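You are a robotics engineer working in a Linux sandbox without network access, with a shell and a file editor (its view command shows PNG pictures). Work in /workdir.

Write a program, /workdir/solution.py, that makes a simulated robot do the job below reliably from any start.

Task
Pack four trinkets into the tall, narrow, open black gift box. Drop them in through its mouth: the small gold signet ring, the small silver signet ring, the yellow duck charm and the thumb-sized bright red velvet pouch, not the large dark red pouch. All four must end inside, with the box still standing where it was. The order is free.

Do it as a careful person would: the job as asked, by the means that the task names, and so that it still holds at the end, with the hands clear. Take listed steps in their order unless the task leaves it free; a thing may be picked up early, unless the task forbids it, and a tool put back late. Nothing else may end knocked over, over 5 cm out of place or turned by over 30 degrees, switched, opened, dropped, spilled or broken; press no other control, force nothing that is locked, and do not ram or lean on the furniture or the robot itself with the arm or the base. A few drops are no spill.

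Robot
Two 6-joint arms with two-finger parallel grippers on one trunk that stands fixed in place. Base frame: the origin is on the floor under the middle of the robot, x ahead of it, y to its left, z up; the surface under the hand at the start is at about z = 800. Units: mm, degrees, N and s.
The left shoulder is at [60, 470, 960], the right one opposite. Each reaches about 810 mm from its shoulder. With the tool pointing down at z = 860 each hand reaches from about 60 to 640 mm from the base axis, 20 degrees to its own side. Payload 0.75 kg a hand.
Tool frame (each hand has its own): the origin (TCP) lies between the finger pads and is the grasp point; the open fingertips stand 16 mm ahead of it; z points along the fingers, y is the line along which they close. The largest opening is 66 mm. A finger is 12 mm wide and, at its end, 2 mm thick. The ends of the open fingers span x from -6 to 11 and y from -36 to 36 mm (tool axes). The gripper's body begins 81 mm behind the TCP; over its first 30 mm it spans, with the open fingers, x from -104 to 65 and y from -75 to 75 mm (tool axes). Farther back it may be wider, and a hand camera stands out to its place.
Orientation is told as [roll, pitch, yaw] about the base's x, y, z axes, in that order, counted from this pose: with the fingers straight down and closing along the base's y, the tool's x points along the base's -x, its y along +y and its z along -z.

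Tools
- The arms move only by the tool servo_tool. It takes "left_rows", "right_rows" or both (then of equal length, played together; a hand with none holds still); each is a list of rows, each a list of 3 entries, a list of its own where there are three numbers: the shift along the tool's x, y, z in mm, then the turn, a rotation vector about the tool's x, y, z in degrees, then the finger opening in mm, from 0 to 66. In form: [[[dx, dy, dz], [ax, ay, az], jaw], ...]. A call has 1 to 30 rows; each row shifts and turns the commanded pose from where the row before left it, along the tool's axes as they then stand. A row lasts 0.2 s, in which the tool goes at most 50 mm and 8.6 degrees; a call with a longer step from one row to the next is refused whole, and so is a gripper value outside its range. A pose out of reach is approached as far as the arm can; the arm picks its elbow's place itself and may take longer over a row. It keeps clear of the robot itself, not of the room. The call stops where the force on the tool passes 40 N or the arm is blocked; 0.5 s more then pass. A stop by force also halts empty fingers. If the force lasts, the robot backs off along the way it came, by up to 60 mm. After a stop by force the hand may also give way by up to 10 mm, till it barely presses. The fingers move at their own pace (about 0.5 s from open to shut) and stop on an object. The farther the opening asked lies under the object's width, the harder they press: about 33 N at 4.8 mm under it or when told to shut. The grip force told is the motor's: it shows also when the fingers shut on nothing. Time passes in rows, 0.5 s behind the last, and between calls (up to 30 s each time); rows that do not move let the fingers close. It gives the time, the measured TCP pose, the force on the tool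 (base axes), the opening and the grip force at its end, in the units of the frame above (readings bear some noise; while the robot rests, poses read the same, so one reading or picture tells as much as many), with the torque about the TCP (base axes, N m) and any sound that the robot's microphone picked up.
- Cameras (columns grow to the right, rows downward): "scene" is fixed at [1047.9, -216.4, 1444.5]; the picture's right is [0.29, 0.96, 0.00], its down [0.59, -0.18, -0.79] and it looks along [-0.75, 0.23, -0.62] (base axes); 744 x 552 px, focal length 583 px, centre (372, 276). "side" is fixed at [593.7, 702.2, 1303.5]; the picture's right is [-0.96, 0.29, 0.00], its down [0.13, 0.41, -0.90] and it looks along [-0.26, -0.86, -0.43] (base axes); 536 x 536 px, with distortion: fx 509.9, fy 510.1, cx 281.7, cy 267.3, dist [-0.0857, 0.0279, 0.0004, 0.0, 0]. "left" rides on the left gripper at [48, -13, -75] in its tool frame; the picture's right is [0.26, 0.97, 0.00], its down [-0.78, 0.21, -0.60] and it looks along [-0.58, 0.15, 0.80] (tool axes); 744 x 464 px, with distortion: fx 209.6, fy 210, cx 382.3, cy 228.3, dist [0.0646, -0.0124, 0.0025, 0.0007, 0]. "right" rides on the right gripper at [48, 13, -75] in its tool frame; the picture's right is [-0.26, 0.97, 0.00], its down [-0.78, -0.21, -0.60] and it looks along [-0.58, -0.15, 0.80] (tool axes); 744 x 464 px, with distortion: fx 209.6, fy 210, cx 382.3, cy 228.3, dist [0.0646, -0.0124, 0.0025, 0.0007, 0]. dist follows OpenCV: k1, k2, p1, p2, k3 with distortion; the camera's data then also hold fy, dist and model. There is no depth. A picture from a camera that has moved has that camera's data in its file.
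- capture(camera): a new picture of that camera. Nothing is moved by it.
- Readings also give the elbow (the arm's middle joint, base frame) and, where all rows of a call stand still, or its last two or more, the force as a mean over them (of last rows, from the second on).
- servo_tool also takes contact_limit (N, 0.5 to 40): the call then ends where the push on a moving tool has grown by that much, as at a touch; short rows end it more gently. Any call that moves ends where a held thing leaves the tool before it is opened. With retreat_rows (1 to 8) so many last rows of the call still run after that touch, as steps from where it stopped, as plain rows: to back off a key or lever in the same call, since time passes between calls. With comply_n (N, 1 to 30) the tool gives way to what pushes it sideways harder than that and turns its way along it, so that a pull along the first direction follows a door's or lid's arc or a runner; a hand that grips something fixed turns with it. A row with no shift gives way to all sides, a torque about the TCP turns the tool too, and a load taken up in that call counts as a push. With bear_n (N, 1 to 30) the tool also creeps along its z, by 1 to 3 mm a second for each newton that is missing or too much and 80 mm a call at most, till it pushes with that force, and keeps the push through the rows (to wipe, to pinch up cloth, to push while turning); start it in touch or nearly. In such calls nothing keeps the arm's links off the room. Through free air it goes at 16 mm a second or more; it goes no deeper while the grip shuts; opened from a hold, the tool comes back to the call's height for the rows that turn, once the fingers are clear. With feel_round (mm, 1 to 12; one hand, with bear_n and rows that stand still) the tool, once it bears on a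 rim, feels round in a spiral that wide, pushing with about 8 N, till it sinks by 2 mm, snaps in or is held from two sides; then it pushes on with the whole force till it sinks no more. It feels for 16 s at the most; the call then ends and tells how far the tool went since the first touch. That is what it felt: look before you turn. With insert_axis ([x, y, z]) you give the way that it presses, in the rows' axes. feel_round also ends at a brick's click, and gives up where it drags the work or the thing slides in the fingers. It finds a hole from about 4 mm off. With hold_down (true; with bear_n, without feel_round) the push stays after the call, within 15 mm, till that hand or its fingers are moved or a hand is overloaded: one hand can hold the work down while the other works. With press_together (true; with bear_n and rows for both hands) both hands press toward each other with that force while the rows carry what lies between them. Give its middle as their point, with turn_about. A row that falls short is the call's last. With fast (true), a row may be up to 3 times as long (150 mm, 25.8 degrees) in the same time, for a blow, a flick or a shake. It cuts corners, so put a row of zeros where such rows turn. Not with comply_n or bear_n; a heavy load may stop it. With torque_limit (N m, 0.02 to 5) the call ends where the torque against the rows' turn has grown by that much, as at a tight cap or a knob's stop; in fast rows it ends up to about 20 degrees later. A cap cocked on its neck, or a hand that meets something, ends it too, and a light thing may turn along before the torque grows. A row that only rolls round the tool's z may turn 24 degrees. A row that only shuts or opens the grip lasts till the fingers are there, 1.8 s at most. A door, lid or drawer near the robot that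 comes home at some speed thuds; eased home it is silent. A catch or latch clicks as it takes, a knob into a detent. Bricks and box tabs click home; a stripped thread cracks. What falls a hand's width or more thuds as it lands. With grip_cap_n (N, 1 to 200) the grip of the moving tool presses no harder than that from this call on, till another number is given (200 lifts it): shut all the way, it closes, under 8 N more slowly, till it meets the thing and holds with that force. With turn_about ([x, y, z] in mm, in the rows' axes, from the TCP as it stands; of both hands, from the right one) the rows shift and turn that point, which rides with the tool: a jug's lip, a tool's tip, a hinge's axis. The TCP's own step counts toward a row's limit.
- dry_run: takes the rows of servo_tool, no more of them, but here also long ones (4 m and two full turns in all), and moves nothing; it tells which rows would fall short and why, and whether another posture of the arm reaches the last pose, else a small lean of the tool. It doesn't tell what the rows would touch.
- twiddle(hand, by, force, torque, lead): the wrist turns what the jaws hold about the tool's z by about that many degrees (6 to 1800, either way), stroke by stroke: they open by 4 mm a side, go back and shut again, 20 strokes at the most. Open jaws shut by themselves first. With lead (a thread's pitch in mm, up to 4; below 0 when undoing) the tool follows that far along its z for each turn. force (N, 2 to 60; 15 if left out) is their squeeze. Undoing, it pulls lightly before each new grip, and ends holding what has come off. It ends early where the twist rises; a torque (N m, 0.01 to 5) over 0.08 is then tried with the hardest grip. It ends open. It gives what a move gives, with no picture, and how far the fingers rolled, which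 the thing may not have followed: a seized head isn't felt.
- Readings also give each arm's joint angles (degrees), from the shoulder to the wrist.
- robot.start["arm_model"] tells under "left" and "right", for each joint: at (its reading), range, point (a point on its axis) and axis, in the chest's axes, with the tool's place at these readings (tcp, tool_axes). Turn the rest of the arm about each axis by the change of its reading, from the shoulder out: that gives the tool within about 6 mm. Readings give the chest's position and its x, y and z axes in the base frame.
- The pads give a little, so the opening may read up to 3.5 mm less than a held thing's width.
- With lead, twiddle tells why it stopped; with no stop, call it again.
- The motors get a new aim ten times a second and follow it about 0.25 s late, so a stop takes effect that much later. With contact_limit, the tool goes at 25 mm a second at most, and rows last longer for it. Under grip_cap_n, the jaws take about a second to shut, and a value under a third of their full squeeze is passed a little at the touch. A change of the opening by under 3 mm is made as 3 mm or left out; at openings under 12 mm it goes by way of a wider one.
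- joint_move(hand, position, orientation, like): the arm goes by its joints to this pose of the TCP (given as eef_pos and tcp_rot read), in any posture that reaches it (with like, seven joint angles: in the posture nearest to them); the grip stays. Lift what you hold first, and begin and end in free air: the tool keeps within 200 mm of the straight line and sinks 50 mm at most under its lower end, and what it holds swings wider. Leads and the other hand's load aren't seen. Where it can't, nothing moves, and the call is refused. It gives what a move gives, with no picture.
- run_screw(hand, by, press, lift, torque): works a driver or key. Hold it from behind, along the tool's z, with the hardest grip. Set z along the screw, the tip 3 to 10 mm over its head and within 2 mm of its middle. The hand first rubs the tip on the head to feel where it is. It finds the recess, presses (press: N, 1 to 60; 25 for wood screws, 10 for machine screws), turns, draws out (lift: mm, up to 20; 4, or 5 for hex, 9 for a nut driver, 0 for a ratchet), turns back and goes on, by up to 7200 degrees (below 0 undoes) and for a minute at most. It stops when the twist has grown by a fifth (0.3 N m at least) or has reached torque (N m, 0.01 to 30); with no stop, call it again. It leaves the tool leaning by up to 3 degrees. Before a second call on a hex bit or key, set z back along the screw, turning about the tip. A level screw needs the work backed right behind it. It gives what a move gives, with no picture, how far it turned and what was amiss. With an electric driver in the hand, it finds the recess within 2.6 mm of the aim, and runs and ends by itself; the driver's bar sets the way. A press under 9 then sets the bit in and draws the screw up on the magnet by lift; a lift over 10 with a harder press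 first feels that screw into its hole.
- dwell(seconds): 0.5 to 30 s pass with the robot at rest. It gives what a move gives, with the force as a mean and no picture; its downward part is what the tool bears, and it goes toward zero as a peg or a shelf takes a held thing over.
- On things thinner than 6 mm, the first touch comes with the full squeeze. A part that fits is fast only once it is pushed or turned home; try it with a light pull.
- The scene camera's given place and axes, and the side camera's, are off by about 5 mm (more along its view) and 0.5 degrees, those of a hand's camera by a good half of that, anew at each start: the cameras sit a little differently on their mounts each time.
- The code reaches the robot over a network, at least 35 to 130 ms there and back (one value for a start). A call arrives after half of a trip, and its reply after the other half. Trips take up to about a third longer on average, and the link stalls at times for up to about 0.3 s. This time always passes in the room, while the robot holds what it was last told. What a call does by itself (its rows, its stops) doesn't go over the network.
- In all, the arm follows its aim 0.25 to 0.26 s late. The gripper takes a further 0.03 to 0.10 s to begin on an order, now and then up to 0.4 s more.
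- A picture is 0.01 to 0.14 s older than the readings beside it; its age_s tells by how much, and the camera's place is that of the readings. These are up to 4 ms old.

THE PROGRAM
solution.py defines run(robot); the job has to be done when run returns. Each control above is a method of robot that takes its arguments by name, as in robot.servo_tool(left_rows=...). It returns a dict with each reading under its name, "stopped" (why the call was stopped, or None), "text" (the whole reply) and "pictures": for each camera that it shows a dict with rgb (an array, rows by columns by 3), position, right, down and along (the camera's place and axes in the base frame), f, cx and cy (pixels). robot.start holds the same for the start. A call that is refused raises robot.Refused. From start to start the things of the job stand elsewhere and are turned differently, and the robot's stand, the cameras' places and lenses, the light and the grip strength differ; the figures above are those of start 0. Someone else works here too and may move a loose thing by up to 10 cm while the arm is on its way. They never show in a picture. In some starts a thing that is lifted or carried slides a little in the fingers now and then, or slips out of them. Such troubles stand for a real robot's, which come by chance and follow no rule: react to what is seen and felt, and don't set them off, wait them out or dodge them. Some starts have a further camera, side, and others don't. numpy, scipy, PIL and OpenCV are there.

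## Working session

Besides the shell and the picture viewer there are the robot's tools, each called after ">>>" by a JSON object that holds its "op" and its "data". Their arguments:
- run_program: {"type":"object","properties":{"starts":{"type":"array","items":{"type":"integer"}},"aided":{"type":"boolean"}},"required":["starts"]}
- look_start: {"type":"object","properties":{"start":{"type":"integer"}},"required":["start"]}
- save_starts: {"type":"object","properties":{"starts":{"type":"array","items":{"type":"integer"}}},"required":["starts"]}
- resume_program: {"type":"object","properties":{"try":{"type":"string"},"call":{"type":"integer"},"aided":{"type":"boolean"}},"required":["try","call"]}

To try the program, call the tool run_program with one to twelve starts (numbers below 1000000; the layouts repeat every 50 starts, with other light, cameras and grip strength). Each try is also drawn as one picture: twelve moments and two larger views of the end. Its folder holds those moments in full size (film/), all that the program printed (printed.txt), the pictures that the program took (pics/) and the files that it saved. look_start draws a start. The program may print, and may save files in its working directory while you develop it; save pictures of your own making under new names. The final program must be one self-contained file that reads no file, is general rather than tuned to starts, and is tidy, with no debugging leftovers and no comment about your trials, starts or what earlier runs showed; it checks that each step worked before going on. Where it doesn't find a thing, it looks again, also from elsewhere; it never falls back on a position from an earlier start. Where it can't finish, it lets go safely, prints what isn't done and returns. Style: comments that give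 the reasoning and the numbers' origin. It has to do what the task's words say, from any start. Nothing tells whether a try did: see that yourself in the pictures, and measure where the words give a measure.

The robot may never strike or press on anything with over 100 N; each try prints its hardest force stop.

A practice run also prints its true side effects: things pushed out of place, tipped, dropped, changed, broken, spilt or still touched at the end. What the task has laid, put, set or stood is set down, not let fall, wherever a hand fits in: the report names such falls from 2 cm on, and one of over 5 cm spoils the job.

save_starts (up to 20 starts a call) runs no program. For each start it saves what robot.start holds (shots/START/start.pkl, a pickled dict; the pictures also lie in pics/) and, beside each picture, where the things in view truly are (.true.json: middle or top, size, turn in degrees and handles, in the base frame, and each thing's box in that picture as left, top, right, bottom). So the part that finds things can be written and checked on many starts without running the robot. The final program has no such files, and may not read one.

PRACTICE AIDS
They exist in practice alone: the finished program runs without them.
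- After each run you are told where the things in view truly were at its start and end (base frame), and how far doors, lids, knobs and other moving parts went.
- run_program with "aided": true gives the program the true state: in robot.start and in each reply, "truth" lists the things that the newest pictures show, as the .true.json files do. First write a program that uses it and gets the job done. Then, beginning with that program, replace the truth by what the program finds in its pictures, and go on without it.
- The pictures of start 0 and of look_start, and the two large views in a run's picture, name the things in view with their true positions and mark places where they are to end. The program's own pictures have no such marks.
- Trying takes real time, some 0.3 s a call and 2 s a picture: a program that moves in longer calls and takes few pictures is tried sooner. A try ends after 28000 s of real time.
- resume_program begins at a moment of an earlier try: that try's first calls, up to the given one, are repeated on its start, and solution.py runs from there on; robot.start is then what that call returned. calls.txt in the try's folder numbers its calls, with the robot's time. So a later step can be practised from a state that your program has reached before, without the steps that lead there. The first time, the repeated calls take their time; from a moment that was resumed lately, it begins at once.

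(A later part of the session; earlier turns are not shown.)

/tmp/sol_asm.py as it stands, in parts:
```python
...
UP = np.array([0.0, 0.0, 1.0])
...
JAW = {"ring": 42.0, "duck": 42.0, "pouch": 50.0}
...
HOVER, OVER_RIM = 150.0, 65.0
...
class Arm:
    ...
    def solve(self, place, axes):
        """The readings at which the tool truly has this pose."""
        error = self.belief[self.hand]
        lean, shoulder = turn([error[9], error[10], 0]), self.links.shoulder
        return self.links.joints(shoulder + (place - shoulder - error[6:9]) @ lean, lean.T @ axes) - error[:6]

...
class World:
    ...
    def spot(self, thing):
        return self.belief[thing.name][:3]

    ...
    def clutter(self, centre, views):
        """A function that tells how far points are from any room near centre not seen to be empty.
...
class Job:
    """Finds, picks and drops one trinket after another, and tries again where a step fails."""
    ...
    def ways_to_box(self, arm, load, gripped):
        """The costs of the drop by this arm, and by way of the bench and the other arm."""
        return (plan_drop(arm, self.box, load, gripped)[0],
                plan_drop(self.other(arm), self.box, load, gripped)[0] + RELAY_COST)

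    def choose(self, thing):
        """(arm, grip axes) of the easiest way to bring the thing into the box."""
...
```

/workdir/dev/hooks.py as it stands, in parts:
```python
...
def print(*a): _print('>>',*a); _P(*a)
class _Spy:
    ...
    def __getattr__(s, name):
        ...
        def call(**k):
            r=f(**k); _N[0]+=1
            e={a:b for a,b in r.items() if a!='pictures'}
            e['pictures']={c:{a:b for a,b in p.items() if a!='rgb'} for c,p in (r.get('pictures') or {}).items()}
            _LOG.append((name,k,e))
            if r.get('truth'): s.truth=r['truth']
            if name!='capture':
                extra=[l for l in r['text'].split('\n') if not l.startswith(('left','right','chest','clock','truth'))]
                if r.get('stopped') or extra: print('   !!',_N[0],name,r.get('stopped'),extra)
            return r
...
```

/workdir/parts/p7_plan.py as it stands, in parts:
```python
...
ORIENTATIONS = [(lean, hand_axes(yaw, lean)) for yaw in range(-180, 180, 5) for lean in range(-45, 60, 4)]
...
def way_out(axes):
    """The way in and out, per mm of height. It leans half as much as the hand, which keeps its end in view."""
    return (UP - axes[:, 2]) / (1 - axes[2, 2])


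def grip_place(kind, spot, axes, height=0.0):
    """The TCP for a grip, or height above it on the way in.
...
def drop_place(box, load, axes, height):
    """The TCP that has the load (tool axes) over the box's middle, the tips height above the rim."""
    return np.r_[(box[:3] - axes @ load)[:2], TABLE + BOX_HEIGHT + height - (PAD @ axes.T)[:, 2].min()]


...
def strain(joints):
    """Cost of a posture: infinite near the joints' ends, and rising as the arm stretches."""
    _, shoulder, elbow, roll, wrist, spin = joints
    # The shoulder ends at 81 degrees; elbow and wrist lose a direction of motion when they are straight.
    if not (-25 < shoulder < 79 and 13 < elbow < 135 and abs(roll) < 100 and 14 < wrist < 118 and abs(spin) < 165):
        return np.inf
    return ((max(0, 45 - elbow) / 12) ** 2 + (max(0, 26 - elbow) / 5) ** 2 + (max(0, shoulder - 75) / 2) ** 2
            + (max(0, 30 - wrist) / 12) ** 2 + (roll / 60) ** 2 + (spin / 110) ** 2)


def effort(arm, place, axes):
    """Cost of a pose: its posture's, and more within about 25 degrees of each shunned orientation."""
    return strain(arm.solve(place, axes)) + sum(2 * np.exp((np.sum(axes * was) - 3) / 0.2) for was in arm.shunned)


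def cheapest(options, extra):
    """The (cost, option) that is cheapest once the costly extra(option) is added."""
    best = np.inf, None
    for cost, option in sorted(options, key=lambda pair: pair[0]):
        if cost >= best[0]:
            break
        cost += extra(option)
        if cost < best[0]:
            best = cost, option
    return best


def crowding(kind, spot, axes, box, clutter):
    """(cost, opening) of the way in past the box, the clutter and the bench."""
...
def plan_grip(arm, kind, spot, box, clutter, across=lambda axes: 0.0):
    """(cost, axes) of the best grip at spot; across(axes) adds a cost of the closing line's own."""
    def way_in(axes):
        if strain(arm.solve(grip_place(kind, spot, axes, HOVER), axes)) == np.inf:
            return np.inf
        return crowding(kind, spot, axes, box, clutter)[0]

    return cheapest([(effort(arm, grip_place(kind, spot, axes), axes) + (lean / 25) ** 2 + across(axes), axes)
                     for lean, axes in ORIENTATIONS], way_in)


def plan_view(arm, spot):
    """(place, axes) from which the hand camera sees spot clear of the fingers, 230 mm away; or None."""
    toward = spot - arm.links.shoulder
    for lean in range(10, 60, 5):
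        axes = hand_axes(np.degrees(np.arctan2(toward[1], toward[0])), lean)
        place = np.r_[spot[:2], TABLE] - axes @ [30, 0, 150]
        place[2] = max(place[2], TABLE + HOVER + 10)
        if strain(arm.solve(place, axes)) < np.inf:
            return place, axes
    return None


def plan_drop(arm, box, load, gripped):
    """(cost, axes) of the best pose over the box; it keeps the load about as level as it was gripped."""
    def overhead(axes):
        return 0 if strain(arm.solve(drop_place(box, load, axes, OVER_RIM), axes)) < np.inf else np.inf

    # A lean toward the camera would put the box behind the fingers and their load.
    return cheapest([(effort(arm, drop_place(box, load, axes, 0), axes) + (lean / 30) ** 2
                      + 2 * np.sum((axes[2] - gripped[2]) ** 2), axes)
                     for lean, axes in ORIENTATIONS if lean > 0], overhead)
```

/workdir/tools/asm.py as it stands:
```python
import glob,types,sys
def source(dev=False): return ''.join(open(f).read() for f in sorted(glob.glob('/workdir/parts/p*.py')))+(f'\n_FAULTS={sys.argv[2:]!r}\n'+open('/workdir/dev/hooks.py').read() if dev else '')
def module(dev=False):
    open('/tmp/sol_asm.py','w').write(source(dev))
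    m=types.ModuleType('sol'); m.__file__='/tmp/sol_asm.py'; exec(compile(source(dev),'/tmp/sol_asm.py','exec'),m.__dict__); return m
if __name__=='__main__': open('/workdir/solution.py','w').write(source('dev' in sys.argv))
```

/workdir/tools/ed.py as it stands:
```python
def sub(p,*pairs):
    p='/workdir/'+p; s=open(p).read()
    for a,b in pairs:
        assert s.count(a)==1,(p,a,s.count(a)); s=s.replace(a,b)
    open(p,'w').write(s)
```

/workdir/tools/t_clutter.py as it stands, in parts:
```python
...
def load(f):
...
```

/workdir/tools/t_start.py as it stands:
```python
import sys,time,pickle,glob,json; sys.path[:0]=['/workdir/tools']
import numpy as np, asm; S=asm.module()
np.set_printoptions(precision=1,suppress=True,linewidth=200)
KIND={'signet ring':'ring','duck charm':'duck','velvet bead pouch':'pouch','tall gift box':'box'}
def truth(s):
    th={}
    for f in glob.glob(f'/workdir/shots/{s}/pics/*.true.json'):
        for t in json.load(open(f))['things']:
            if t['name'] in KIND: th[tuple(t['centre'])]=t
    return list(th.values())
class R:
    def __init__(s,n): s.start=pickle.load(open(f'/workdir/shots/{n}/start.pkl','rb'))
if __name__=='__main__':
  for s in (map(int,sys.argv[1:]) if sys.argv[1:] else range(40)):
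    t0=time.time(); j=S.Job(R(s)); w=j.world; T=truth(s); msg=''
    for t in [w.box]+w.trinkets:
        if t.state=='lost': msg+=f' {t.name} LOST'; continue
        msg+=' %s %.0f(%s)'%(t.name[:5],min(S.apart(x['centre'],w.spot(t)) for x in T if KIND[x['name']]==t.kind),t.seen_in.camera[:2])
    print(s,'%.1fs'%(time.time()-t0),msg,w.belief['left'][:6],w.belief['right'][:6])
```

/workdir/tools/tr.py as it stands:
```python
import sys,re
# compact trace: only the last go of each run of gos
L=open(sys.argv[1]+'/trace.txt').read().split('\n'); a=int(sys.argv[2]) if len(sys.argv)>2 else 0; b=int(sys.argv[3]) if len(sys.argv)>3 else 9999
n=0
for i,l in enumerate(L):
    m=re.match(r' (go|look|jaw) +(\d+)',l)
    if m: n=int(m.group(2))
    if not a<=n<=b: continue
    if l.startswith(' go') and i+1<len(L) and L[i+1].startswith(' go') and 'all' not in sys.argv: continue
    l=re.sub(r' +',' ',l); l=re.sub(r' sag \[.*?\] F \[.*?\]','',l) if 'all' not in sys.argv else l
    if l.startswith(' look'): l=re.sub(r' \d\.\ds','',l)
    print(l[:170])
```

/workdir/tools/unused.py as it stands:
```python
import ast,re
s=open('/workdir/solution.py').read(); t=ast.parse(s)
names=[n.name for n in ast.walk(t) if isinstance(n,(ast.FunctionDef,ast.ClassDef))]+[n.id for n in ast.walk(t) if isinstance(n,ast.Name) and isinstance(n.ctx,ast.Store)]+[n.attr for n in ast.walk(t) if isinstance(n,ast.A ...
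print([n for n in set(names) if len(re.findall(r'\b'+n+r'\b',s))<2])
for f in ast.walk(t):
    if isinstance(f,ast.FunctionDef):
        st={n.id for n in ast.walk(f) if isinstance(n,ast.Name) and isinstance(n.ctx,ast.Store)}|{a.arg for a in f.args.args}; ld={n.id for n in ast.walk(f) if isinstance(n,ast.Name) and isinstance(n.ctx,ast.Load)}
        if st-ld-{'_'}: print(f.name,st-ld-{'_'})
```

```bash
cd /workdir; python3 - <<'E'
import sys; sys.path.insert(0,'tools')
from ed import sub
sub('parts/p7_plan.py',
('13 < elbow < 135','15 < elbow < 135'),
('''    return ((max(0, 45 - elbow) / 12) ** 2 + (max(0, 26 - elbow) / 5) ** 2 + (max(0, shoulder - 75) / 2) ** 2
''','''    # With the elbow bent by under 30 degrees, the joints' friction can read as the 40 N that stop a move.
    return ((max(0, 45 - elbow) / 12) ** 2 + (max(0, 30 - elbow) / 3) ** 2 + (max(0, shoulder - 75) / 2) ** 2
'''),
('''def effort(arm, place, axes):
    """Cost of a pose: its posture's, and more within about 25 degrees of each shunned orientation."""
    return strain(arm.solve(place, axes)) + sum(2 * np.exp((np.sum(axes * was) - 3) / 0.2) for was in arm.shunned)


def cheapest(options, extra):
''','''def effort(arm, place, axes, back):
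    """Cost of coming to a pose from place + back: the worse posture of the two.

    It costs more within about 25 degrees of each shunned orientation.
    """
    return (max(strain(arm.solve(place, axes)), strain(arm.solve(place + back, axes)))
            + sum(2 * np.exp((np.sum(axes * was) - 3) / 0.2) for was in arm.shunned))


def cheapest(options, extra=lambda option: 0.0):
'''),
('''    """The (cost, option) that is cheapest once the costly extra(option) is added."""''',
 '''    """The (cost, option) that is cheapest once the costly extra(option) is added; (inf, None) if none will do."""'''),
('''    def way_in(axes):
        if strain(arm.solve(grip_place(kind, spot, axes, HOVER), axes)) == np.inf:
            return np.inf
        return crowding(kind, spot, axes, box, clutter)[0]

    return cheapest([(effort(arm, grip_place(kind, spot, axes), axes) + (lean / 25) ** 2 + across(axes), axes)
                     for lean, axes in ORIENTATIONS], way_in)
''','''    return cheapest([(effort(arm, grip_place(kind, spot, axes), axes, HOVER * way_out(axes))
                      + (lean / 25) ** 2 + across(axes), axes) for lean, axes in ORIENTATIONS],
                    lambda axes: crowding(kind, spot, axes, box, clutter)[0])
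'''),
('''    toward = spot - arm.links.shoulder
''','''    toward, poses = spot - arm.links.shoulder, []
'''),
('''        if strain(arm.solve(place, axes)) < np.inf:
            return place, axes
    return None
''','''        poses.append((strain(arm.solve(place, axes)) + (lean / 25) ** 2, (place, axes)))
    return cheapest(poses)[1]
'''),
('''    def overhead(axes):
        return 0 if strain(arm.solve(drop_place(box, load, axes, OVER_RIM), axes)) < np.inf else np.inf

''',''),
('''    return cheapest([(effort(arm, drop_place(box, load, axes, 0), axes) + (lean / 30) ** 2
                      + 2 * np.sum((axes[2] - gripped[2]) ** 2), axes)
                     for lean, axes in ORIENTATIONS if lean > 0], overhead)
''','''    return cheapest([(effort(arm, drop_place(box, load, axes, 0), axes, OVER_RIM * UP) + (lean / 30) ** 2
                      + 2 * np.sum((axes[2] - gripped[2]) ** 2), axes) for lean, axes in ORIENTATIONS if lean > 0])
'''))
E
cat > tools/t_plan2.py <<'E'
import sys; sys.path[:0]=['/workdir/tools']
from t_start import *
def ln(ax): return np.degrees(np.arcsin(-ax[2,0]))
rows=[]
for s in (map(int,sys.argv[1:]) if sys.argv[1:] else range(50)):
    j=S.Job(R(s)); w=j.world
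    for t in w.trinkets:
        if t.state=='lost': print(s,t.name,'lost at first look'); continue
        try: arm,ax=j.choose(t)
        except S.Setback as e: print(s,t.name,'NONE'); continue
        sp=w.spot(t); P=S.grip_place(t.kind,sp,ax); load=(sp-P)@ax; d,r=j.ways_to_box(arm,load,ax); a2=S.plan_drop(arm,j.box,load,ax)[1]
        q0,q1=arm.solve(P,ax),arm.solve(S.grip_place(t.kind,sp,ax,S.HOVER),ax); q2=arm.solve(S.drop_place(j.box,load,a2,S.OVER_RIM),a2) if a2 is not None else np.full(6,np.nan)
        op=S.crowding(t.kind,sp,ax,j.box,w.clutter(sp,w.latest.values()))[1]
        rows.append([ln(ax),q0[1],min(q0[2],q1[2]),ln(a2) if a2 is not None else np.nan,q2[2],d])
        if r<d or op!=S.JAW[t.kind] or min(q0[2],q1[2],q2[2])<30: print(s,t.name,'relay' if r<d else '',op,np.round(rows[-1]),flush=True)
rows=np.array(rows); print('grip lean, shoulder, least elbow, drop lean, drop elbow, drop cost'); print(np.nanpercentile(rows,[0,5,50,95,100],axis=0))
for arm in j.arms[:1]:
    for x in (290,450,600):
        for y in (95,280):
            p=S.plan_view(arm,np.array([x,y,800.])); print(x,y,p and (round(ln(p[1])),arm.solve(*p).round()))
E
python3 tools/t_plan2.py; awk 'length>118' parts/*.py
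```

```text
32 pouch  50.0 [43. 75. 30. 15. 55.  1.]
44 duck  29.0 [47. 76. 30. 27. 43.  1.]
grip lean, shoulder, least elbow, drop lean, drop elbow, drop cost
[[ -1.   24.3  29.6   3.   31.9   0. ]
 [ -1.   33.9  37.8   3.   38.4   0. ]
 [ 15.   57.9  45.8  19.   44.3   0.6]
 [ 39.   69.5  85.7  39.   63.8   2.6]
 [ 47.   76.5 100.1  55.   87.6   5.2]]
290 95 (10, array([-58.,  23.,  83.,   0.,  63.,  -0.]))
290 280 (10, array([-39.,  -2., 114.,   0.,  58.,  -0.]))
450 95 (10, array([-44.,  44.,  52.,   0.,  75.,  -0.]))
450 280 (10, array([-26.,  22.,  85.,   0.,  63.,  -0.]))
600 95 (25, array([-35.,  51.,  42.,   0.,  62.,  -0.]))
600 280 (15, array([-19.,  44.,  52.,   0.,  69.,  -0.]))
```

```bash
cd /workdir; python3 - <<'E'
import sys; sys.path.insert(0,'tools')
from ed import sub
sub('dev/hooks.py',("'clock','truth'))]","'clock','truth','stops so far'))]"))
E
python3 tools/asm.py dev; python3 tools/unused.py 2>&1 | tail -3
```

```text
lose {'self'}
rise {'self'}
descend {'self'}
```

>>> {"op": "run_program", "data": {"starts": [212,244,232,264,276,301,302,303,304,305], "aided": true}}

```text
start 212: the program ran to its end; ended at 275 s after 169 calls; force stops 0; side effects: none; picture: runs/020_start212/film.png
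truly, at the start (base frame, mm): signet ring middle [388.0, 151.0, 803.0], turned -132.0 degrees; tall gift box middle [364.0, -24.0, 838.0], turned 90.0 degrees; signet ring middle [331.0, 41.0, 803.0], turned -151.0 degrees; duck charm middle [503.0, 48.0, 817.0], turned -103.0 degrees; velvet bead pouch middle [523.0, -180.0, 818.0], turned -31.0 degrees; red jar lid middle [515.0, 340.0, 867.0], turned -90.0 degrees; red bead jar middle [515.0, 340.0, 835.0], turned -90.0 degrees; tall gift box lid middle [580.0, 50.0, 808.0], turned -90.0 degrees; wide shallow drawer middle [393.0, 61.0, 698.0], slid to 0.0 (shut 0.0, open 360.0); blue jar lid middle [515.0, 415.0, 867.0], turned -90.0 degrees; blue bead jar middle [515.0, 415.0, 835.0], turned -90.0 degrees; spray bottle trigger middle [703.0, 335.0, 1025.0], turned to -0.0 degrees (shut 0.0, open 20.0); white jar lid middle [515.0, 490.0, 867.0], turned -90.0 degrees; resin pendant middle [630.0, 340.0, 803.0], turned 0.0 degrees
truly, at the end (base frame, mm): tall gift box middle [364.0, -24.0, 838.0], turned 90.0 degrees; velvet bead pouch middle [355.0, -19.0, 829.0], turned 15.0 degrees; red jar lid middle [515.0, 340.0, 867.0], turned -90.0 degrees; blue jar lid middle [515.0, 415.0, 867.0], turned -90.0 degrees; red bead jar middle [515.0, 340.0, 835.0], turned -90.0 degrees; big satin scrunchie middle [300.0, -500.0, 815.0], turned -90.0 degrees; blue bead jar middle [515.0, 415.0, 835.0], turned -90.0 degrees; white jar lid middle [515.0, 490.0, 867.0], turned -90.0 degrees; white bead jar middle [515.0, 490.0, 835.0], turned -90.0 degrees; index card middle [515.0, -420.0, 801.0], turned -90.0 degrees; spray bottle trigger middle [703.0, 335.0, 1025.0], turned to -0.0 degrees (shut 0.0, open 20.0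); small satin scrunchie middle [300.0, -630.0, 814.0], turned -90.0 degrees; resin pendant middle [630.0, 340.0, 803.0], turned 0.0 degrees; index card middle [610.0, -420.0, 801.0], turned -90.0 degrees; resin pendant middle [630.0, 395.0, 803.0], turned 0.0 degrees; rubber stamp middle [580.0, -540.0, 839.0], turned 0.0 degrees
truly, parts that move: wide shallow drawer slides from 0 (shut) to 360 (open) mm: 0 at the start, 0 to 0 on the way, 0 at the end; spray bottle trigger turns from 0 (shut) to 20 (open) degrees: -0 at the start, -0 to -0 on the way, -0 at the end; tare key slides from 0 (shut) to 2 (open) mm: -0 at the start, -0 to -0 on the way, -0 at the end; embosser lever turns from 0 (shut) to 45 (open) degrees: -0 at the start, -0 to -0 on the way, -0 at the end; counter plus key slides from 0 (shut) to 2 (open) mm: -0 at the start, -0 to -0 on the way, -0 at the end
All four trinkets are in the box.

start 244: the program ran to its end; ended at 271 s after 163 calls; force stops 0; side effects: none; picture: runs/020_start244/film.png
truly, at the start (base frame, mm): signet ring middle [446.0, 124.0, 803.0], turned 44.0 degrees; tall gift box middle [468.0, 5.0, 838.0], turned -4.0 degrees; signet ring middle [479.0, -136.0, 803.0], turned 164.0 degrees; duck charm middle [544.0, 5.0, 817.0], turned 107.0 degrees; velvet bead pouch middle [600.0, -114.0, 818.0], turned 114.0 degrees; red jar lid middle [565.0, 240.0, 867.0], turned -90.0 degrees; wide shallow drawer middle [443.0, -39.0, 698.0], slid to 0.0 (shut 0.0, open 360.0); red bead jar middle [565.0, 240.0, 835.0], turned -90.0 degrees; blue jar lid middle [565.0, 315.0, 867.0], turned -90.0 degrees; tall gift box lid middle [630.0, -50.0, 808.0], turned -90.0 degrees
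truly, at the end (base frame, mm): tall gift box middle [468.0, 5.0, 838.0], turned -4.0 degrees; velvet bead pouch middle [455.0, -1.0, 822.0], turned 160.0 degrees; blue jar lid middle [565.0, 315.0, 867.0], turned -90.0 degrees; white jar lid middle [565.0, 390.0, 867.0], turned -90.0 degrees; red jar lid middle [565.0, 240.0, 867.0], turned -90.0 degrees; blue bead jar middle [565.0, 315.0, 835.0], turned -90.0 degrees; white bead jar middle [565.0, 390.0, 835.0], turned -90.0 degrees; red bead jar middle [565.0, 240.0, 835.0], turned -90.0 degrees; wing earring card middle [399.0, 554.0, 801.0], turned -90.0 degrees; big satin scrunchie middle [350.0, -600.0, 815.0], turned -90.0 degrees; bangle middle [570.0, 480.0, 803.0], turned -90.0 degrees; index card middle [565.0, -520.0, 801.0], turned -90.0 degrees; bangle middle [570.0, 565.0, 803.0], turned -90.0 degrees; spray bottle trigger middle [753.0, 235.0, 1025.0], turned to -0.0 degrees (shut 0.0, open 20.0); resin pendant middle [680.0, 350.0, 803.0], turned 0.0 degrees; resin pendant middle [680.0, 295.0, 803.0], turned 0.0 degrees
truly, parts that move: wide shallow drawer slides from 0 (shut) to 360 (open) mm: 0 at the start, 0 to 0 on the way, 0 at the end; spray bottle trigger turns from 0 (shut) to 20 (open) degrees: -0 at the start, -0 to -0 on the way, -0 at the end; embosser lever turns from 0 (shut) to 45 (open) degrees: -0 at the start, -0 to -0 on the way, -0 at the end; tare key slides from 0 (shut) to 2 (open) mm: -0 at the start, -0 to -0 on the way, -0 at the end
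All four trinkets are in the box.

start 232: the program ran to its end; ended at 270 s after 161 calls; force stops 0; side effects: none; picture: runs/020_start232/film.png
truly, at the start (base frame, mm): signet ring middle [482.0, 299.0, 803.0], turned 94.0 degrees; tall gift box middle [488.0, 122.0, 838.0], turned 130.0 degrees; signet ring middle [400.0, -97.0, 803.0], turned 96.0 degrees; duck charm middle [641.0, 218.0, 817.0], turned -45.0 degrees; velvet bead pouch middle [570.0, -36.0, 818.0], turned -161.0 degrees; red jar lid middle [565.0, 390.0, 867.0], turned -90.0 degrees; wide shallow drawer middle [443.0, 111.0, 698.0], slid to 0.0 (shut 0.0, open 360.0); red bead jar middle [565.0, 390.0, 835.0], turned -90.0 degrees; tall gift box lid middle [630.0, 100.0, 808.0], turned -90.0 degrees
truly, at the end (base frame, mm): tall gift box middle [488.0, 122.0, 838.0], turned 130.0 degrees; velvet bead pouch middle [480.0, 131.0, 822.0], turned -151.0 degrees; big satin scrunchie middle [350.0, -450.0, 815.0], turned -90.0 degrees; red jar lid middle [565.0, 390.0, 867.0], turned -90.0 degrees; blue jar lid middle [565.0, 465.0, 867.0], turned -90.0 degrees; red bead jar middle [565.0, 390.0, 835.0], turned -90.0 degrees; small satin scrunchie middle [350.0, -580.0, 814.0], turned -90.0 degrees; index card middle [565.0, -370.0, 801.0], turned -90.0 degrees; blue bead jar middle [565.0, 465.0, 835.0], turned -90.0 degrees; white jar lid middle [565.0, 540.0, 867.0], turned -90.0 degrees; white bead jar middle [565.0, 540.0, 835.0], turned -90.0 degrees; rubber stamp middle [630.0, -490.0, 839.0], turned 0.0 degrees; index card middle [660.0, -370.0, 801.0], turned -90.0 degrees; spray bottle trigger middle [753.0, 385.0, 1025.0], turned to -0.0 degrees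 (shut 0.0, open 20.0); right top drawer middle [440.0, -475.0, 672.0], slid to 0.0 (shut 0.0, open 360.0)
truly, parts that move: wide shallow drawer slides from 0 (shut) to 360 (open) mm: 0 at the start, 0 to 0 on the way, 0 at the end; spray bottle trigger turns from 0 (shut) to 20 (open) degrees: -0 at the start, -0 to -0 on the way, -0 at the end; tare key slides from 0 (shut) to 2 (open) mm: -0 at the start, -0 to -0 on the way, -0 at the end; embosser lever turns from 0 (shut) to 45 (open) degrees: -0 at the start, -0 to -0 on the way, -0 at the end; right top drawer slides from 0 (shut) to 360 (open) mm: 0 at the start, 0 to 0 on the way, 0 at the end
All four trinkets are in the box.

start 264: the program ran to its end; ended at 255 s after 156 calls; force stops 0; side effects: none; picture: runs/020_start264/film.png
truly, at the start (base frame, mm): signet ring middle [425.0, -36.0, 803.0], turned 6.0 degrees; tall gift box middle [494.0, -160.0, 838.0], turned -29.0 degrees; signet ring middle [370.0, -41.0, 803.0], turned -93.0 degrees; duck charm middle [545.0, 77.0, 817.0], turned -27.0 degrees; velvet bead pouch middle [540.0, -284.0, 818.0], turned 99.0 degrees; red jar lid middle [565.0, 240.0, 867.0], turned -90.0 degrees; red bead jar middle [565.0, 240.0, 835.0], turned -90.0 degrees; blue jar lid middle [565.0, 315.0, 867.0], turned -90.0 degrees; wide shallow drawer middle [443.0, -39.0, 698.0], slid to 0.0 (shut 0.0, open 360.0); blue bead jar middle [565.0, 315.0, 835.0], turned -90.0 degrees; big satin scrunchie middle [350.0, -600.0, 815.0], turned -90.0 degrees
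truly, at the end (base frame, mm): tall gift box middle [494.0, -160.0, 838.0], turned -29.0 degrees; duck charm middle [493.0, -148.0, 820.0], turned -19.0 degrees; velvet bead pouch middle [505.0, -162.0, 841.0], turned 108.0 degrees; blue jar lid middle [565.0, 315.0, 867.0], turned -90.0 degrees; white jar lid middle [565.0, 390.0, 867.0], turned -90.0 degrees; red jar lid middle [565.0, 240.0, 867.0], turned -90.0 degrees; blue bead jar middle [565.0, 315.0, 835.0], turned -90.0 degrees; white bead jar middle [565.0, 390.0, 835.0], turned -90.0 degrees; red bead jar middle [565.0, 240.0, 835.0], turned -90.0 degrees; wing earring card middle [399.0, 554.0, 801.0], turned -90.0 degrees; big satin scrunchie middle [350.0, -600.0, 815.0], turned -90.0 degrees; bangle middle [570.0, 480.0, 803.0], turned -90.0 degrees; index card middle [565.0, -520.0, 801.0], turned -90.0 degrees; bangle middle [570.0, 565.0, 803.0], turned -90.0 degrees; spray bottle trigger middle [753.0, 235.0, 1025.0], turned to -0.0 degrees (shut 0.0, open 20.0); resin pendant middle [680.0, 350.0, 803.0], turned 0.0 degrees
truly, parts that move: wide shallow drawer slides from 0 (shut) to 360 (open) mm: 0 at the start, 0 to 0 on the way, 0 at the end; spray bottle trigger turns from 0 (shut) to 20 (open) degrees: -0 at the start, -0 to -0 on the way, -0 at the end; embosser lever turns from 0 (shut) to 45 (open) degrees: -0 at the start, -0 to -0 on the way, -0 at the end; tare key slides from 0 (shut) to 2 (open) mm: -0 at the start, -0 to -0 on the way, -0 at the end; counter plus key slides from 0 (shut) to 2 (open) mm: -0 at the start, -0 to -0 on the way, -0 at the end
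All four trinkets are in the box.

start 276: the program ran to its end; ended at 404 s after 243 calls; force stops 0; side effects: none; picture: runs/020_start276/film.png
truly, at the start (base frame, mm): signet ring middle [359.0, 181.0, 803.0], turned -67.0 degrees; tall gift box middle [434.0, 0.0, 838.0], turned 57.0 degrees; signet ring middle [445.0, -262.0, 803.0], turned 115.0 degrees; duck charm middle [534.0, 87.0, 817.0], turned 33.0 degrees; velvet bead pouch middle [641.0, -83.0, 818.0], turned -64.0 degrees; red jar lid middle [565.0, 290.0, 867.0], turned -90.0 degrees; wide shallow drawer middle [443.0, 11.0, 698.0], slid to 0.0 (shut 0.0, open 360.0); red bead jar middle [565.0, 290.0, 835.0], turned -90.0 degrees; tall gift box lid middle [630.0, 0.0, 808.0], turned -90.0 degrees; blue jar lid middle [565.0, 365.0, 867.0], turned -90.0 degrees
truly, at the end (base frame, mm): signet ring middle [360.0, 178.0, 810.0], turned -8.0 degrees; tall gift box middle [434.0, 0.0, 838.0], turned 57.0 degrees; velvet bead pouch middle [422.0, -10.0, 835.0], turned -42.0 degrees; blue jar lid middle [565.0, 365.0, 867.0], turned -90.0 degrees; red jar lid middle [565.0, 290.0, 867.0], turned -90.0 degrees; white jar lid middle [565.0, 440.0, 867.0], turned -90.0 degrees; big satin scrunchie middle [350.0, -550.0, 815.0], turned -90.0 degrees; blue bead jar middle [565.0, 365.0, 835.0], turned -90.0 degrees; red bead jar middle [565.0, 290.0, 835.0], turned -90.0 degrees; white bead jar middle [565.0, 440.0, 835.0], turned -90.0 degrees; index card middle [565.0, -470.0, 801.0], turned -90.0 degrees; wing earring card middle [399.0, 604.0, 801.0], turned -90.0 degrees; bangle middle [570.0, 530.0, 803.0], turned -90.0 degrees; spray bottle trigger middle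 [753.0, 285.0, 1025.0], turned to -0.0 degrees (shut 0.0, open 20.0); small satin scrunchie middle [350.0, -680.0, 814.0], turned -90.0 degrees; resin pendant middle [680.0, 345.0, 803.0], turned 0.0 degrees
truly, parts that move: wide shallow drawer slides from 0 (shut) to 360 (open) mm: 0 at the start, 0 to 0 on the way, 0 at the end; spray bottle trigger turns from 0 (shut) to 20 (open) degrees: -0 at the start, -0 to -0 on the way, -0 at the end; embosser lever turns from 0 (shut) to 45 (open) degrees: -0 at the start, -0 to -0 on the way, -0 at the end; tare key slides from 0 (shut) to 2 (open) mm: -0 at the start, -0 to -0 on the way, -0 at the end; right top drawer slides from 0 (shut) to 360 (open) mm: 0 at the start, 0 to 0 on the way, 0 at the end; counter plus key slides from 0 (shut) to 2 (open) mm: -0 at the start, -0 to -0 on the way, -0 at the end; counter zero key slides from 0 (shut) to 2 (open) mm: -0 at the start, -0 to -0 on the way, -0 at the end
   !! 69 servo_tool stopped in row 11 (left hand): the held thing left the tool; the commanded pose is now the measured one ['heard: thud', 'stopped in row 11 (left hand): the held thing left the tool; the commanded pose is now the measured one']
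Setback: the left arm stopped short: stopped in row 11 (left hand): the held thing left the tool; the commanded pose is now the measured one
Setback: the second ring slipped out of the fingers
Setback: from near, that is not the second ring
Setback: the second ring is nowhere to be seen
Setback: from near, that is not the second ring
Setback: the second ring is nowhere to be seen
Not in the box: second ring

start 301: the program ran to its end; ended at 280 s after 167 calls; force stops 0; side effects: none; picture: runs/020_start301/film.png
truly, at the start (base frame, mm): signet ring middle [377.0, 19.0, 803.0], turned 150.0 degrees; tall gift box middle [429.0, -60.0, 838.0], turned 166.0 degrees; signet ring middle [352.0, -129.0, 803.0], turned 128.0 degrees; duck charm middle [547.0, 197.0, 817.0], turned -164.0 degrees; velvet bead pouch middle [532.0, -65.0, 818.0], turned -13.0 degrees; red jar lid middle [565.0, 290.0, 867.0], turned -90.0 degrees; red bead jar middle [565.0, 290.0, 835.0], turned -90.0 degrees; blue jar lid middle [565.0, 365.0, 867.0], turned -90.0 degrees; blue bead jar middle [565.0, 365.0, 835.0], turned -90.0 degrees; wide shallow drawer middle [443.0, 11.0, 698.0], slid to 0.0 (shut 0.0, open 360.0); white jar lid middle [565.0, 440.0, 867.0], turned -90.0 degrees; tall gift box lid middle [630.0, 0.0, 808.0], turned -90.0 degrees
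truly, at the end (base frame, mm): tall gift box middle [429.0, -60.0, 838.0], turned 166.0 degrees; blue jar lid middle [565.0, 365.0, 867.0], turned -90.0 degrees; red jar lid middle [565.0, 290.0, 867.0], turned -90.0 degrees; white jar lid middle [565.0, 440.0, 867.0], turned -90.0 degrees; blue bead jar middle [565.0, 365.0, 835.0], turned -90.0 degrees; red bead jar middle [565.0, 290.0, 835.0], turned -90.0 degrees; big satin scrunchie middle [350.0, -550.0, 815.0], turned -90.0 degrees; white bead jar middle [565.0, 440.0, 835.0], turned -90.0 degrees; wing earring card middle [399.0, 604.0, 801.0], turned -90.0 degrees; index card middle [565.0, -470.0, 801.0], turned -90.0 degrees; bangle middle [570.0, 530.0, 803.0], turned -90.0 degrees; spray bottle trigger middle [753.0, 285.0, 1025.0], turned to -0.0 degrees (shut 0.0, open 20.0); resin pendant middle [680.0, 345.0, 803.0], turned 0.0 degrees; resin pendant middle [680.0, 290.0, 803.0], turned 0.0 degrees; small satin scrunchie middle [350.0, -680.0, 814.0], turned -90.0 degrees; resin pendant middle [680.0, 400.0, 803.0], turned 0.0 degrees
truly, parts that move: wide shallow drawer slides from 0 (shut) to 360 (open) mm: 0 at the start, 0 to 0 on the way, 0 at the end; spray bottle trigger turns from 0 (shut) to 20 (open) degrees: -0 at the start, -0 to -0 on the way, -0 at the end; tare key slides from 0 (shut) to 2 (open) mm: -0 at the start, -0 to -0 on the way, -0 at the end
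All four trinkets are in the box.

start 302: the program ran to its end; ended at 290 s after 177 calls; force stops 0; side effects: none; picture: runs/020_start302/film.png
truly, at the start (base frame, mm): signet ring middle [435.0, 28.0, 803.0], turned -136.0 degrees; tall gift box middle [422.0, 160.0, 838.0], turned 24.0 degrees; signet ring middle [355.0, -166.0, 803.0], turned -86.0 degrees; duck charm middle [584.0, 248.0, 817.0], turned -27.0 degrees; velvet bead pouch middle [623.0, -176.0, 818.0], turned -52.0 degrees; red jar lid middle [565.0, 340.0, 867.0], turned -90.0 degrees; red bead jar middle [565.0, 340.0, 835.0], turned -90.0 degrees; blue jar lid middle [565.0, 415.0, 867.0], turned -90.0 degrees; wide shallow drawer middle [443.0, 61.0, 698.0], slid to 0.0 (shut 0.0, open 360.0); big satin scrunchie middle [350.0, -500.0, 815.0], turned -90.0 degrees; blue bead jar middle [565.0, 415.0, 835.0], turned -90.0 degrees; tall gift box lid middle [630.0, 50.0, 808.0], turned -90.0 degrees
truly, at the end (base frame, mm): tall gift box middle [421.0, 162.0, 838.0], turned 24.0 degrees; red jar lid middle [565.0, 340.0, 867.0], turned -90.0 degrees; big satin scrunchie middle [350.0, -500.0, 815.0], turned -90.0 degrees; blue jar lid middle [565.0, 415.0, 867.0], turned -90.0 degrees; red bead jar middle [565.0, 340.0, 835.0], turned -90.0 degrees; white jar lid middle [565.0, 490.0, 867.0], turned -90.0 degrees; blue bead jar middle [565.0, 415.0, 835.0], turned -90.0 degrees; index card middle [565.0, -420.0, 801.0], turned -90.0 degrees; white bead jar middle [565.0, 490.0, 835.0], turned -90.0 degrees; small satin scrunchie middle [350.0, -630.0, 814.0], turned -90.0 degrees; wing earring card middle [399.0, 654.0, 801.0], turned -90.0 degrees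; spray bottle trigger middle [753.0, 335.0, 1025.0], turned to -0.0 degrees (shut 0.0, open 20.0); bangle middle [570.0, 580.0, 803.0], turned -90.0 degrees; index card middle [660.0, -420.0, 801.0], turned -90.0 degrees; resin pendant middle [680.0, 340.0, 803.0], turned 0.0 degrees; rubber stamp middle [630.0, -540.0, 839.0], turned 0.0 degrees
truly, parts that move: wide shallow drawer slides from 0 (shut) to 360 (open) mm: 0 at the start, 0 to 0 on the way, 0 at the end; spray bottle trigger turns from 0 (shut) to 20 (open) degrees: -0 at the start, -0 to -0 on the way, -0 at the end; tare key slides from 0 (shut) to 2 (open) mm: -0 at the start, -0 to -0 on the way, -0 at the end; embosser lever turns from 0 (shut) to 45 (open) degrees: -0 at the start, -0 to -0 on the way, -0 at the end; counter plus key slides from 0 (shut) to 2 (open) mm: -0 at the start, -0 to -0 on the way, -0 at the end
Setback: the first ring has been moved
All four trinkets are in the box.

start 303: the program ran to its end; ended at 265 s after 159 calls; force stops 0; side effects: none; picture: runs/020_start303/film.png
truly, at the start (base frame, mm): signet ring middle [386.0, 48.0, 803.0], turned -3.0 degrees; tall gift box middle [345.0, 152.0, 838.0], turned 11.0 degrees; signet ring middle [427.0, -112.0, 803.0], turned -145.0 degrees; duck charm middle [610.0, 142.0, 817.0], turned 79.0 degrees; velvet bead pouch middle [511.0, -67.0, 818.0], turned -9.0 degrees; red jar lid middle [515.0, 340.0, 867.0], turned -90.0 degrees; red bead jar middle [515.0, 340.0, 835.0], turned -90.0 degrees; blue jar lid middle [515.0, 415.0, 867.0], turned -90.0 degrees; tall gift box lid middle [580.0, 50.0, 808.0], turned -90.0 degrees; blue bead jar middle [515.0, 415.0, 835.0], turned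 -90.0 degrees; pliers middle [658.0, -122.0, 808.0], turned -82.0 degrees; spray bottle trigger middle [703.0, 335.0, 1025.0], turned to -0.0 degrees (shut 0.0, open 20.0); index card middle [515.0, -420.0, 801.0], turned -90.0 degrees; white jar lid middle [515.0, 490.0, 867.0], turned -90.0 degrees; big satin scrunchie middle [300.0, -500.0, 815.0], turned -90.0 degrees; resin pendant middle [630.0, 340.0, 803.0], turned 0.0 degrees
truly, at the end (base frame, mm): tall gift box middle [345.0, 152.0, 838.0], turned 11.0 degrees; duck charm middle [363.0, 144.0, 811.0], turned 53.0 degrees; velvet bead pouch middle [331.0, 145.0, 822.0], turned -47.0 degrees; red jar lid middle [515.0, 340.0, 867.0], turned -90.0 degrees; blue jar lid middle [515.0, 415.0, 867.0], turned -90.0 degrees; red bead jar middle [515.0, 340.0, 835.0], turned -90.0 degrees; big satin scrunchie middle [300.0, -500.0, 815.0], turned -90.0 degrees; white jar lid middle [515.0, 490.0, 867.0], turned -90.0 degrees; blue bead jar middle [515.0, 415.0, 835.0], turned -90.0 degrees; index card middle [515.0, -420.0, 801.0], turned -90.0 degrees; white bead jar middle [515.0, 490.0, 835.0], turned -90.0 degrees; spray bottle trigger middle [703.0, 335.0, 1025.0], turned to -0.0 degrees (shut 0.0, open 20.0); index card middle [610.0, -420.0, 801.0], turned -90.0 degrees; resin pendant middle [630.0, 340.0, 803.0], turned 0.0 degrees; resin pendant middle [630.0, 395.0, 803.0], turned 0.0 degrees; rubber stamp middle [580.0, -540.0, 839.0], turned 0.0 degrees
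truly, parts that move: spray bottle trigger turns from 0 (shut) to 20 (open) degrees: -0 at the start, -0 to -0 on the way, -0 at the end; wide shallow drawer slides from 0 (shut) to 360 (open) mm: 0 at the start, 0 to 0 on the way, 0 at the end; tare key slides from 0 (shut) to 2 (open) mm: -0 at the start, -0 to -0 on the way, -0 at the end; embosser lever turns from 0 (shut) to 45 (open) degrees: -0 at the start, -0 to -0 on the way, -0 at the end
All four trinkets are in the box.

start 304: the program ran to its end; ended at 295 s after 172 calls; force stops 0; side effects: none; picture: runs/020_start304/film.png
truly, at the start (base frame, mm): signet ring middle [368.0, 82.0, 803.0], turned 63.0 degrees; tall gift box middle [411.0, -102.0, 838.0], turned -76.0 degrees; signet ring middle [490.0, -47.0, 803.0], turned -61.0 degrees; duck charm middle [598.0, 102.0, 817.0], turned 35.0 degrees; velvet bead pouch middle [528.0, -261.0, 818.0], turned -168.0 degrees; red jar lid middle [565.0, 240.0, 867.0], turned -90.0 degrees; red bead jar middle [565.0, 240.0, 835.0], turned -90.0 degrees; wide shallow drawer middle [443.0, -39.0, 698.0], slid to 0.0 (shut 0.0, open 360.0); blue jar lid middle [565.0, 315.0, 867.0], turned -90.0 degrees; tall gift box lid middle [630.0, -50.0, 808.0], turned -90.0 degrees; blue bead jar middle [565.0, 315.0, 835.0], turned -90.0 degrees
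truly, at the end (base frame, mm): tall gift box middle [410.0, -104.0, 838.0], turned -76.0 degrees; duck charm middle [398.0, -126.0, 821.0], turned 25.0 degrees; blue jar lid middle [565.0, 315.0, 867.0], turned -90.0 degrees; white jar lid middle [565.0, 390.0, 867.0], turned -90.0 degrees; red jar lid middle [565.0, 240.0, 867.0], turned -90.0 degrees; blue bead jar middle [565.0, 315.0, 835.0], turned -90.0 degrees; white bead jar middle [565.0, 390.0, 835.0], turned -90.0 degrees; red bead jar middle [565.0, 240.0, 835.0], turned -90.0 degrees; wing earring card middle [399.0, 554.0, 801.0], turned -90.0 degrees; big satin scrunchie middle [350.0, -600.0, 815.0], turned -90.0 degrees; bangle middle [570.0, 480.0, 803.0], turned -90.0 degrees; index card middle [565.0, -520.0, 801.0], turned -90.0 degrees; bangle middle [570.0, 565.0, 803.0], turned -90.0 degrees; spray bottle trigger middle [753.0, 235.0, 1025.0], turned to -0.0 degrees (shut 0.0, open 20.0); resin pendant middle [680.0, 295.0, 803.0], turned 0.0 degrees; crumpled paper ball middle [669.0, 460.0, 817.0], turned -90.0 degrees
truly, parts that move: wide shallow drawer slides from 0 (shut) to 360 (open) mm: 0 at the start, 0 to 0 on the way, 0 at the end; spray bottle trigger turns from 0 (shut) to 20 (open) degrees: -0 at the start, -0 to -0 on the way, -0 at the end; embosser lever turns from 0 (shut) to 45 (open) degrees: -0 at the start, -0 to -0 on the way, -0 at the end; tare key slides from 0 (shut) to 2 (open) mm: -0 at the start, -0 to -0 on the way, -0 at the end
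Setback: the second ring has been moved
All four trinkets are in the box.

start 305: the program ran to its end; ended at 297 s after 183 calls; force stops 0; side effects: none; picture: runs/020_start305/film.png
truly, at the start (base frame, mm): signet ring middle [441.0, 107.0, 803.0], turned 103.0 degrees; tall gift box middle [385.0, -98.0, 838.0], turned -122.0 degrees; signet ring middle [511.0, -190.0, 803.0], turned -140.0 degrees; duck charm middle [573.0, 29.0, 817.0], turned 126.0 degrees; velvet bead pouch middle [513.0, -115.0, 818.0], turned -169.0 degrees; red jar lid middle [565.0, 240.0, 867.0], turned -90.0 degrees; tall gift box lid middle [630.0, -50.0, 808.0], turned -90.0 degrees; wide shallow drawer middle [443.0, -39.0, 698.0], slid to 0.0 (shut 0.0, open 360.0); red bead jar middle [565.0, 240.0, 835.0], turned -90.0 degrees; pliers middle [708.0, -222.0, 808.0], turned -82.0 degrees; blue jar lid middle [565.0, 315.0, 867.0], turned -90.0 degrees
truly, at the end (base frame, mm): tall gift box middle [385.0, -98.0, 838.0], turned -122.0 degrees; velvet bead pouch middle [399.0, -99.0, 826.0], turned 172.0 degrees; blue jar lid middle [565.0, 315.0, 867.0], turned -90.0 degrees; white jar lid middle [565.0, 390.0, 867.0], turned -90.0 degrees; red jar lid middle [565.0, 240.0, 867.0], turned -90.0 degrees; blue bead jar middle [565.0, 315.0, 835.0], turned -90.0 degrees; white bead jar middle [565.0, 390.0, 835.0], turned -90.0 degrees; red bead jar middle [565.0, 240.0, 835.0], turned -90.0 degrees; wing earring card middle [399.0, 554.0, 801.0], turned -90.0 degrees; big satin scrunchie middle [350.0, -600.0, 815.0], turned -90.0 degrees; bangle middle [570.0, 480.0, 803.0], turned -90.0 degrees; index card middle [565.0, -520.0, 801.0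], turned -90.0 degrees; bangle middle [570.0, 565.0, 803.0], turned -90.0 degrees; spray bottle trigger middle [753.0, 235.0, 1025.0], turned to -0.0 degrees (shut 0.0, open 20.0); resin pendant middle [680.0, 295.0, 803.0], turned 0.0 degrees; crumpled paper ball middle [669.0, 459.0, 817.0], turned -90.0 degrees
truly, parts that move: wide shallow drawer slides from 0 (shut) to 360 (open) mm: 0 at the start, 0 to 0 on the way, 0 at the end; spray bottle trigger turns from 0 (shut) to 20 (open) degrees: -0 at the start, -0 to -0 on the way, -0 at the end; tare key slides from 0 (shut) to 2 (open) mm: -0 at the start, -0 to -0 on the way, -0 at the end; embosser lever turns from 0 (shut) to 45 (open) degrees: -0 at the start, -0 to -0 on the way, -0 at the end
Setback: the pouch is gone from its place
All four trinkets are in the box.
```

```bash
cd /workdir; python3 tools/tr.py runs/020_start276 60 72 | cut -c1-150; python3 tools/tr.py runs/020_start276 150 250 | grep -v "^ go\|plan_" | cut -c1-120 | head -50; python3 - <<'E'
import pickle
st,L,EV=pickle.load(open('/workdir/runs/020_start276/log.pkl','rb'))
for e in EV[::-1]:
    if e[0]=='look':
        r=[t for t in e[5] if t['name']=='signet ring']
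        if r: print(r); break
E
cat tools/pv.py | head -30; cat tools/replay.py | head -40
```

```text
 go 60 left to [361.4 183.1 830. ] err [-0.7 -0.8 -0.1] tip 13.9 q [-42. 36. 91. -4. 55. -2.] op 42.2
 look 61 left second[359.2 185.2]e4.2 duck[535.1 89.1]e2.3 pouch[642.5 -81.2]e2.3
 go 66 left to [361.3 183.4 813.5] err [-1. 0. 4.] tip 1.4 q [-42. 37. 91. -3. 53. -2.] op 42.2
 look 67 left second[359. 185.1]e4.1 duck[534.9 89. ]e2.2
 jaw 68 left 0.0 -> 20.0 12.3 at [361.3 181.7 817.5] t 113.9
>> !! 69 servo_tool stopped in row 11 (left hand): the held thing left the tool; the commanded pose is now the measured one ['heard: thud', 'stopped i
>> Setback: the left arm stopped short: stopped in row 11 (left hand): the held thing left the tool; the commanded pose is now the measured one
>> Setback: the second ring slipped out of the fingers
 go 71 left to [364.6 178.2 966. ] err [ -2. 1.2 -13.6] tip 136.4 q [-42. 27. 78. -3. 78. -2.] op 1.1
 plan_grip left duck cost 0.6 yaw -35 lean 19 0.2s
 plan_drop left cost 0.5 yaw -50 lean 19
 plan_drop right cost 0.5 yaw 50 lean 19
 plan_grip right duck cost inf 0.3s
 go 72 left to [514.1 103.6 968.5] err [ 0.6 1.9 -3.3] tip 147.7 q [-38. 46. 47. -2. 69. -3.] op 42.5
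 look 152 left 
>> Setback: from near, that is not the second ring
 look 156 scene box[435.4 2. ]e2.4
 look 157 side box[435.4 2. ]e2.4
 look 158 left 
 look 159 right 
 look 161 left box[435.3 2. ]e2.4
 look 163 left box[435.3 2. ]e2.4
 look 165 left box[435.3 2. ]e2.4
 look 167 left box[435.4 1.9]e2.4
 look 169 left box[435.4 1.9]e2.4
 look 171 left 
 look 173 left 
 look 177 right box[435.2 1.9]e2.2
 look 179 right box[435.1 1.9]e2.2
 look 181 right 
 look 183 right box[435. 1.8]e2.1
 look 185 right 
 look 187 right 
>> Setback: the second ring is nowhere to be seen
 look 190 scene box[435. 1.8]e2.0
 look 191 side box[435. 1.8]e2.1
 look 192 left 
 look 193 right 
 look 195 left box[435. 1.8]e2.1 second[366. 188.3]e11.9
 look 197 left box[435. 1.8]e2.1
 look 202 left box[435. 1.8]e2.1
>> Setback: from near, that is not the second ring
 look 206 scene box[435. 1.8]e2.0
 look 207 side box[435. 1.8]e2.1
 look 208 left 
 look 209 right 
 look 211 left box[435. 1.8]e2.1
 look 213 left box[435. 1.8]e2.1
 look 215 left box[435. 1.7]e2.0
 look 217 left box[435.1 1.7]e2.0
 look 219 left box[435. 1.7]e2.0
 look 221 left 
 look 223 left 
 look 227 right box[435. 1.7]e2.0
 look 229 right box[434.9 1.7]e1.9
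 look 231 right 
 look 233 right box[434.8 1.7]e1.9
 look 235 right 
 look 237 right 
>> Setback: the second ring is nowhere to be seen
 look 240 scene box[434.9 1.6]e1.8
 look 241 side box[434.9 1.6]e1.8
 look 242 left 
 look 243 right 
[{'name': 'signet ring', 'centre': [360.0, 178.0, 810.0], 'size': [24.0, 22.0, 6.0], 'yaw': -8.0, 'tilt': 90, 'foot_top_z': [795.0, 825.0]}]
import sys,glob,pickle,os; sys.path.insert(0,'/workdir/tools'); from sheet import sheet
import cv2
def files(run):
    st,L,EV=pickle.load(open(run+'/log.pkl','rb'))
    fs=sorted(f for f in glob.glob(run+'/pics/*.png') if not os.path.basename(f).startswith('000'))
    ns=[i+1 for i,l in enumerate(L) if l[0]=='capture']
    return dict(zip(ns,fs))
if __name__=='__main__':
    # pv.py [full] run:n,n,n run:n
    full='full' in sys.argv; ims=[]
    for a in sys.argv[1:]:
        if ':' not in a: continue
        run,ns=a.split(':'); F=files('/workdir/runs/'+run)
        for n in ns.split(','):
            im=cv2.imread(F[int(n)] if n.isdigit() else f'/workdir/runs/{run}/pics/000_{n}.png')
            if not full: im=im[20:330,190:570].copy() if im.shape[0]==464 else cv2.resize(im,(380,310),interpolation=cv2.INTER_AREA)
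            cv2.putText(im,run+':'+n,(4,16),0,.55,(0,255,0),2); ims.append(im)
    sheet('/workdir/view/a.jpg',ims,cols=min(len(ims),2 if full else 4))
import sys; sys.path[:0]=['/workdir/tools']
from t_start import *
import cv2, pv
class Rb: pass
def replay(run,each):
    """feeds a run's pictures to a new World; each(world, view, n, truth things) after every look"""
    st,L,EV=pickle.load(open(run+'/log.pkl','rb')); F=pv.files(run); r=Rb(); r.start=st; w=S.World(r); known={}
    for e in EV:
        if e[0]!='look': continue
        _,n,cam,jaws,states,_t=e
        first=n==0 and cam not in w.latest
        if first: pic=st['pictures'][cam]; tr=st.get('truth')
        else: n+=1; pic=dict(L[n-1][2]['pictures'][cam]); pic['rgb']=cv2.imread(F[n])[...,::-1]; tr=L[n-1][2].get('truth')
        for h,(jaw,op) in jaws.items(): w.arms[h].jaw,w.arms[h].opening=jaw,op
        for t in w.trinkets:
            s=states[t.name]
            if s in('held','packed'): t.state=s
            elif t.state in('held','packed'): t.state='lost'
        v=w.look(cam,pic); each(w,v,n,[t for t in tr or [] if t['name'] in KIND])
```

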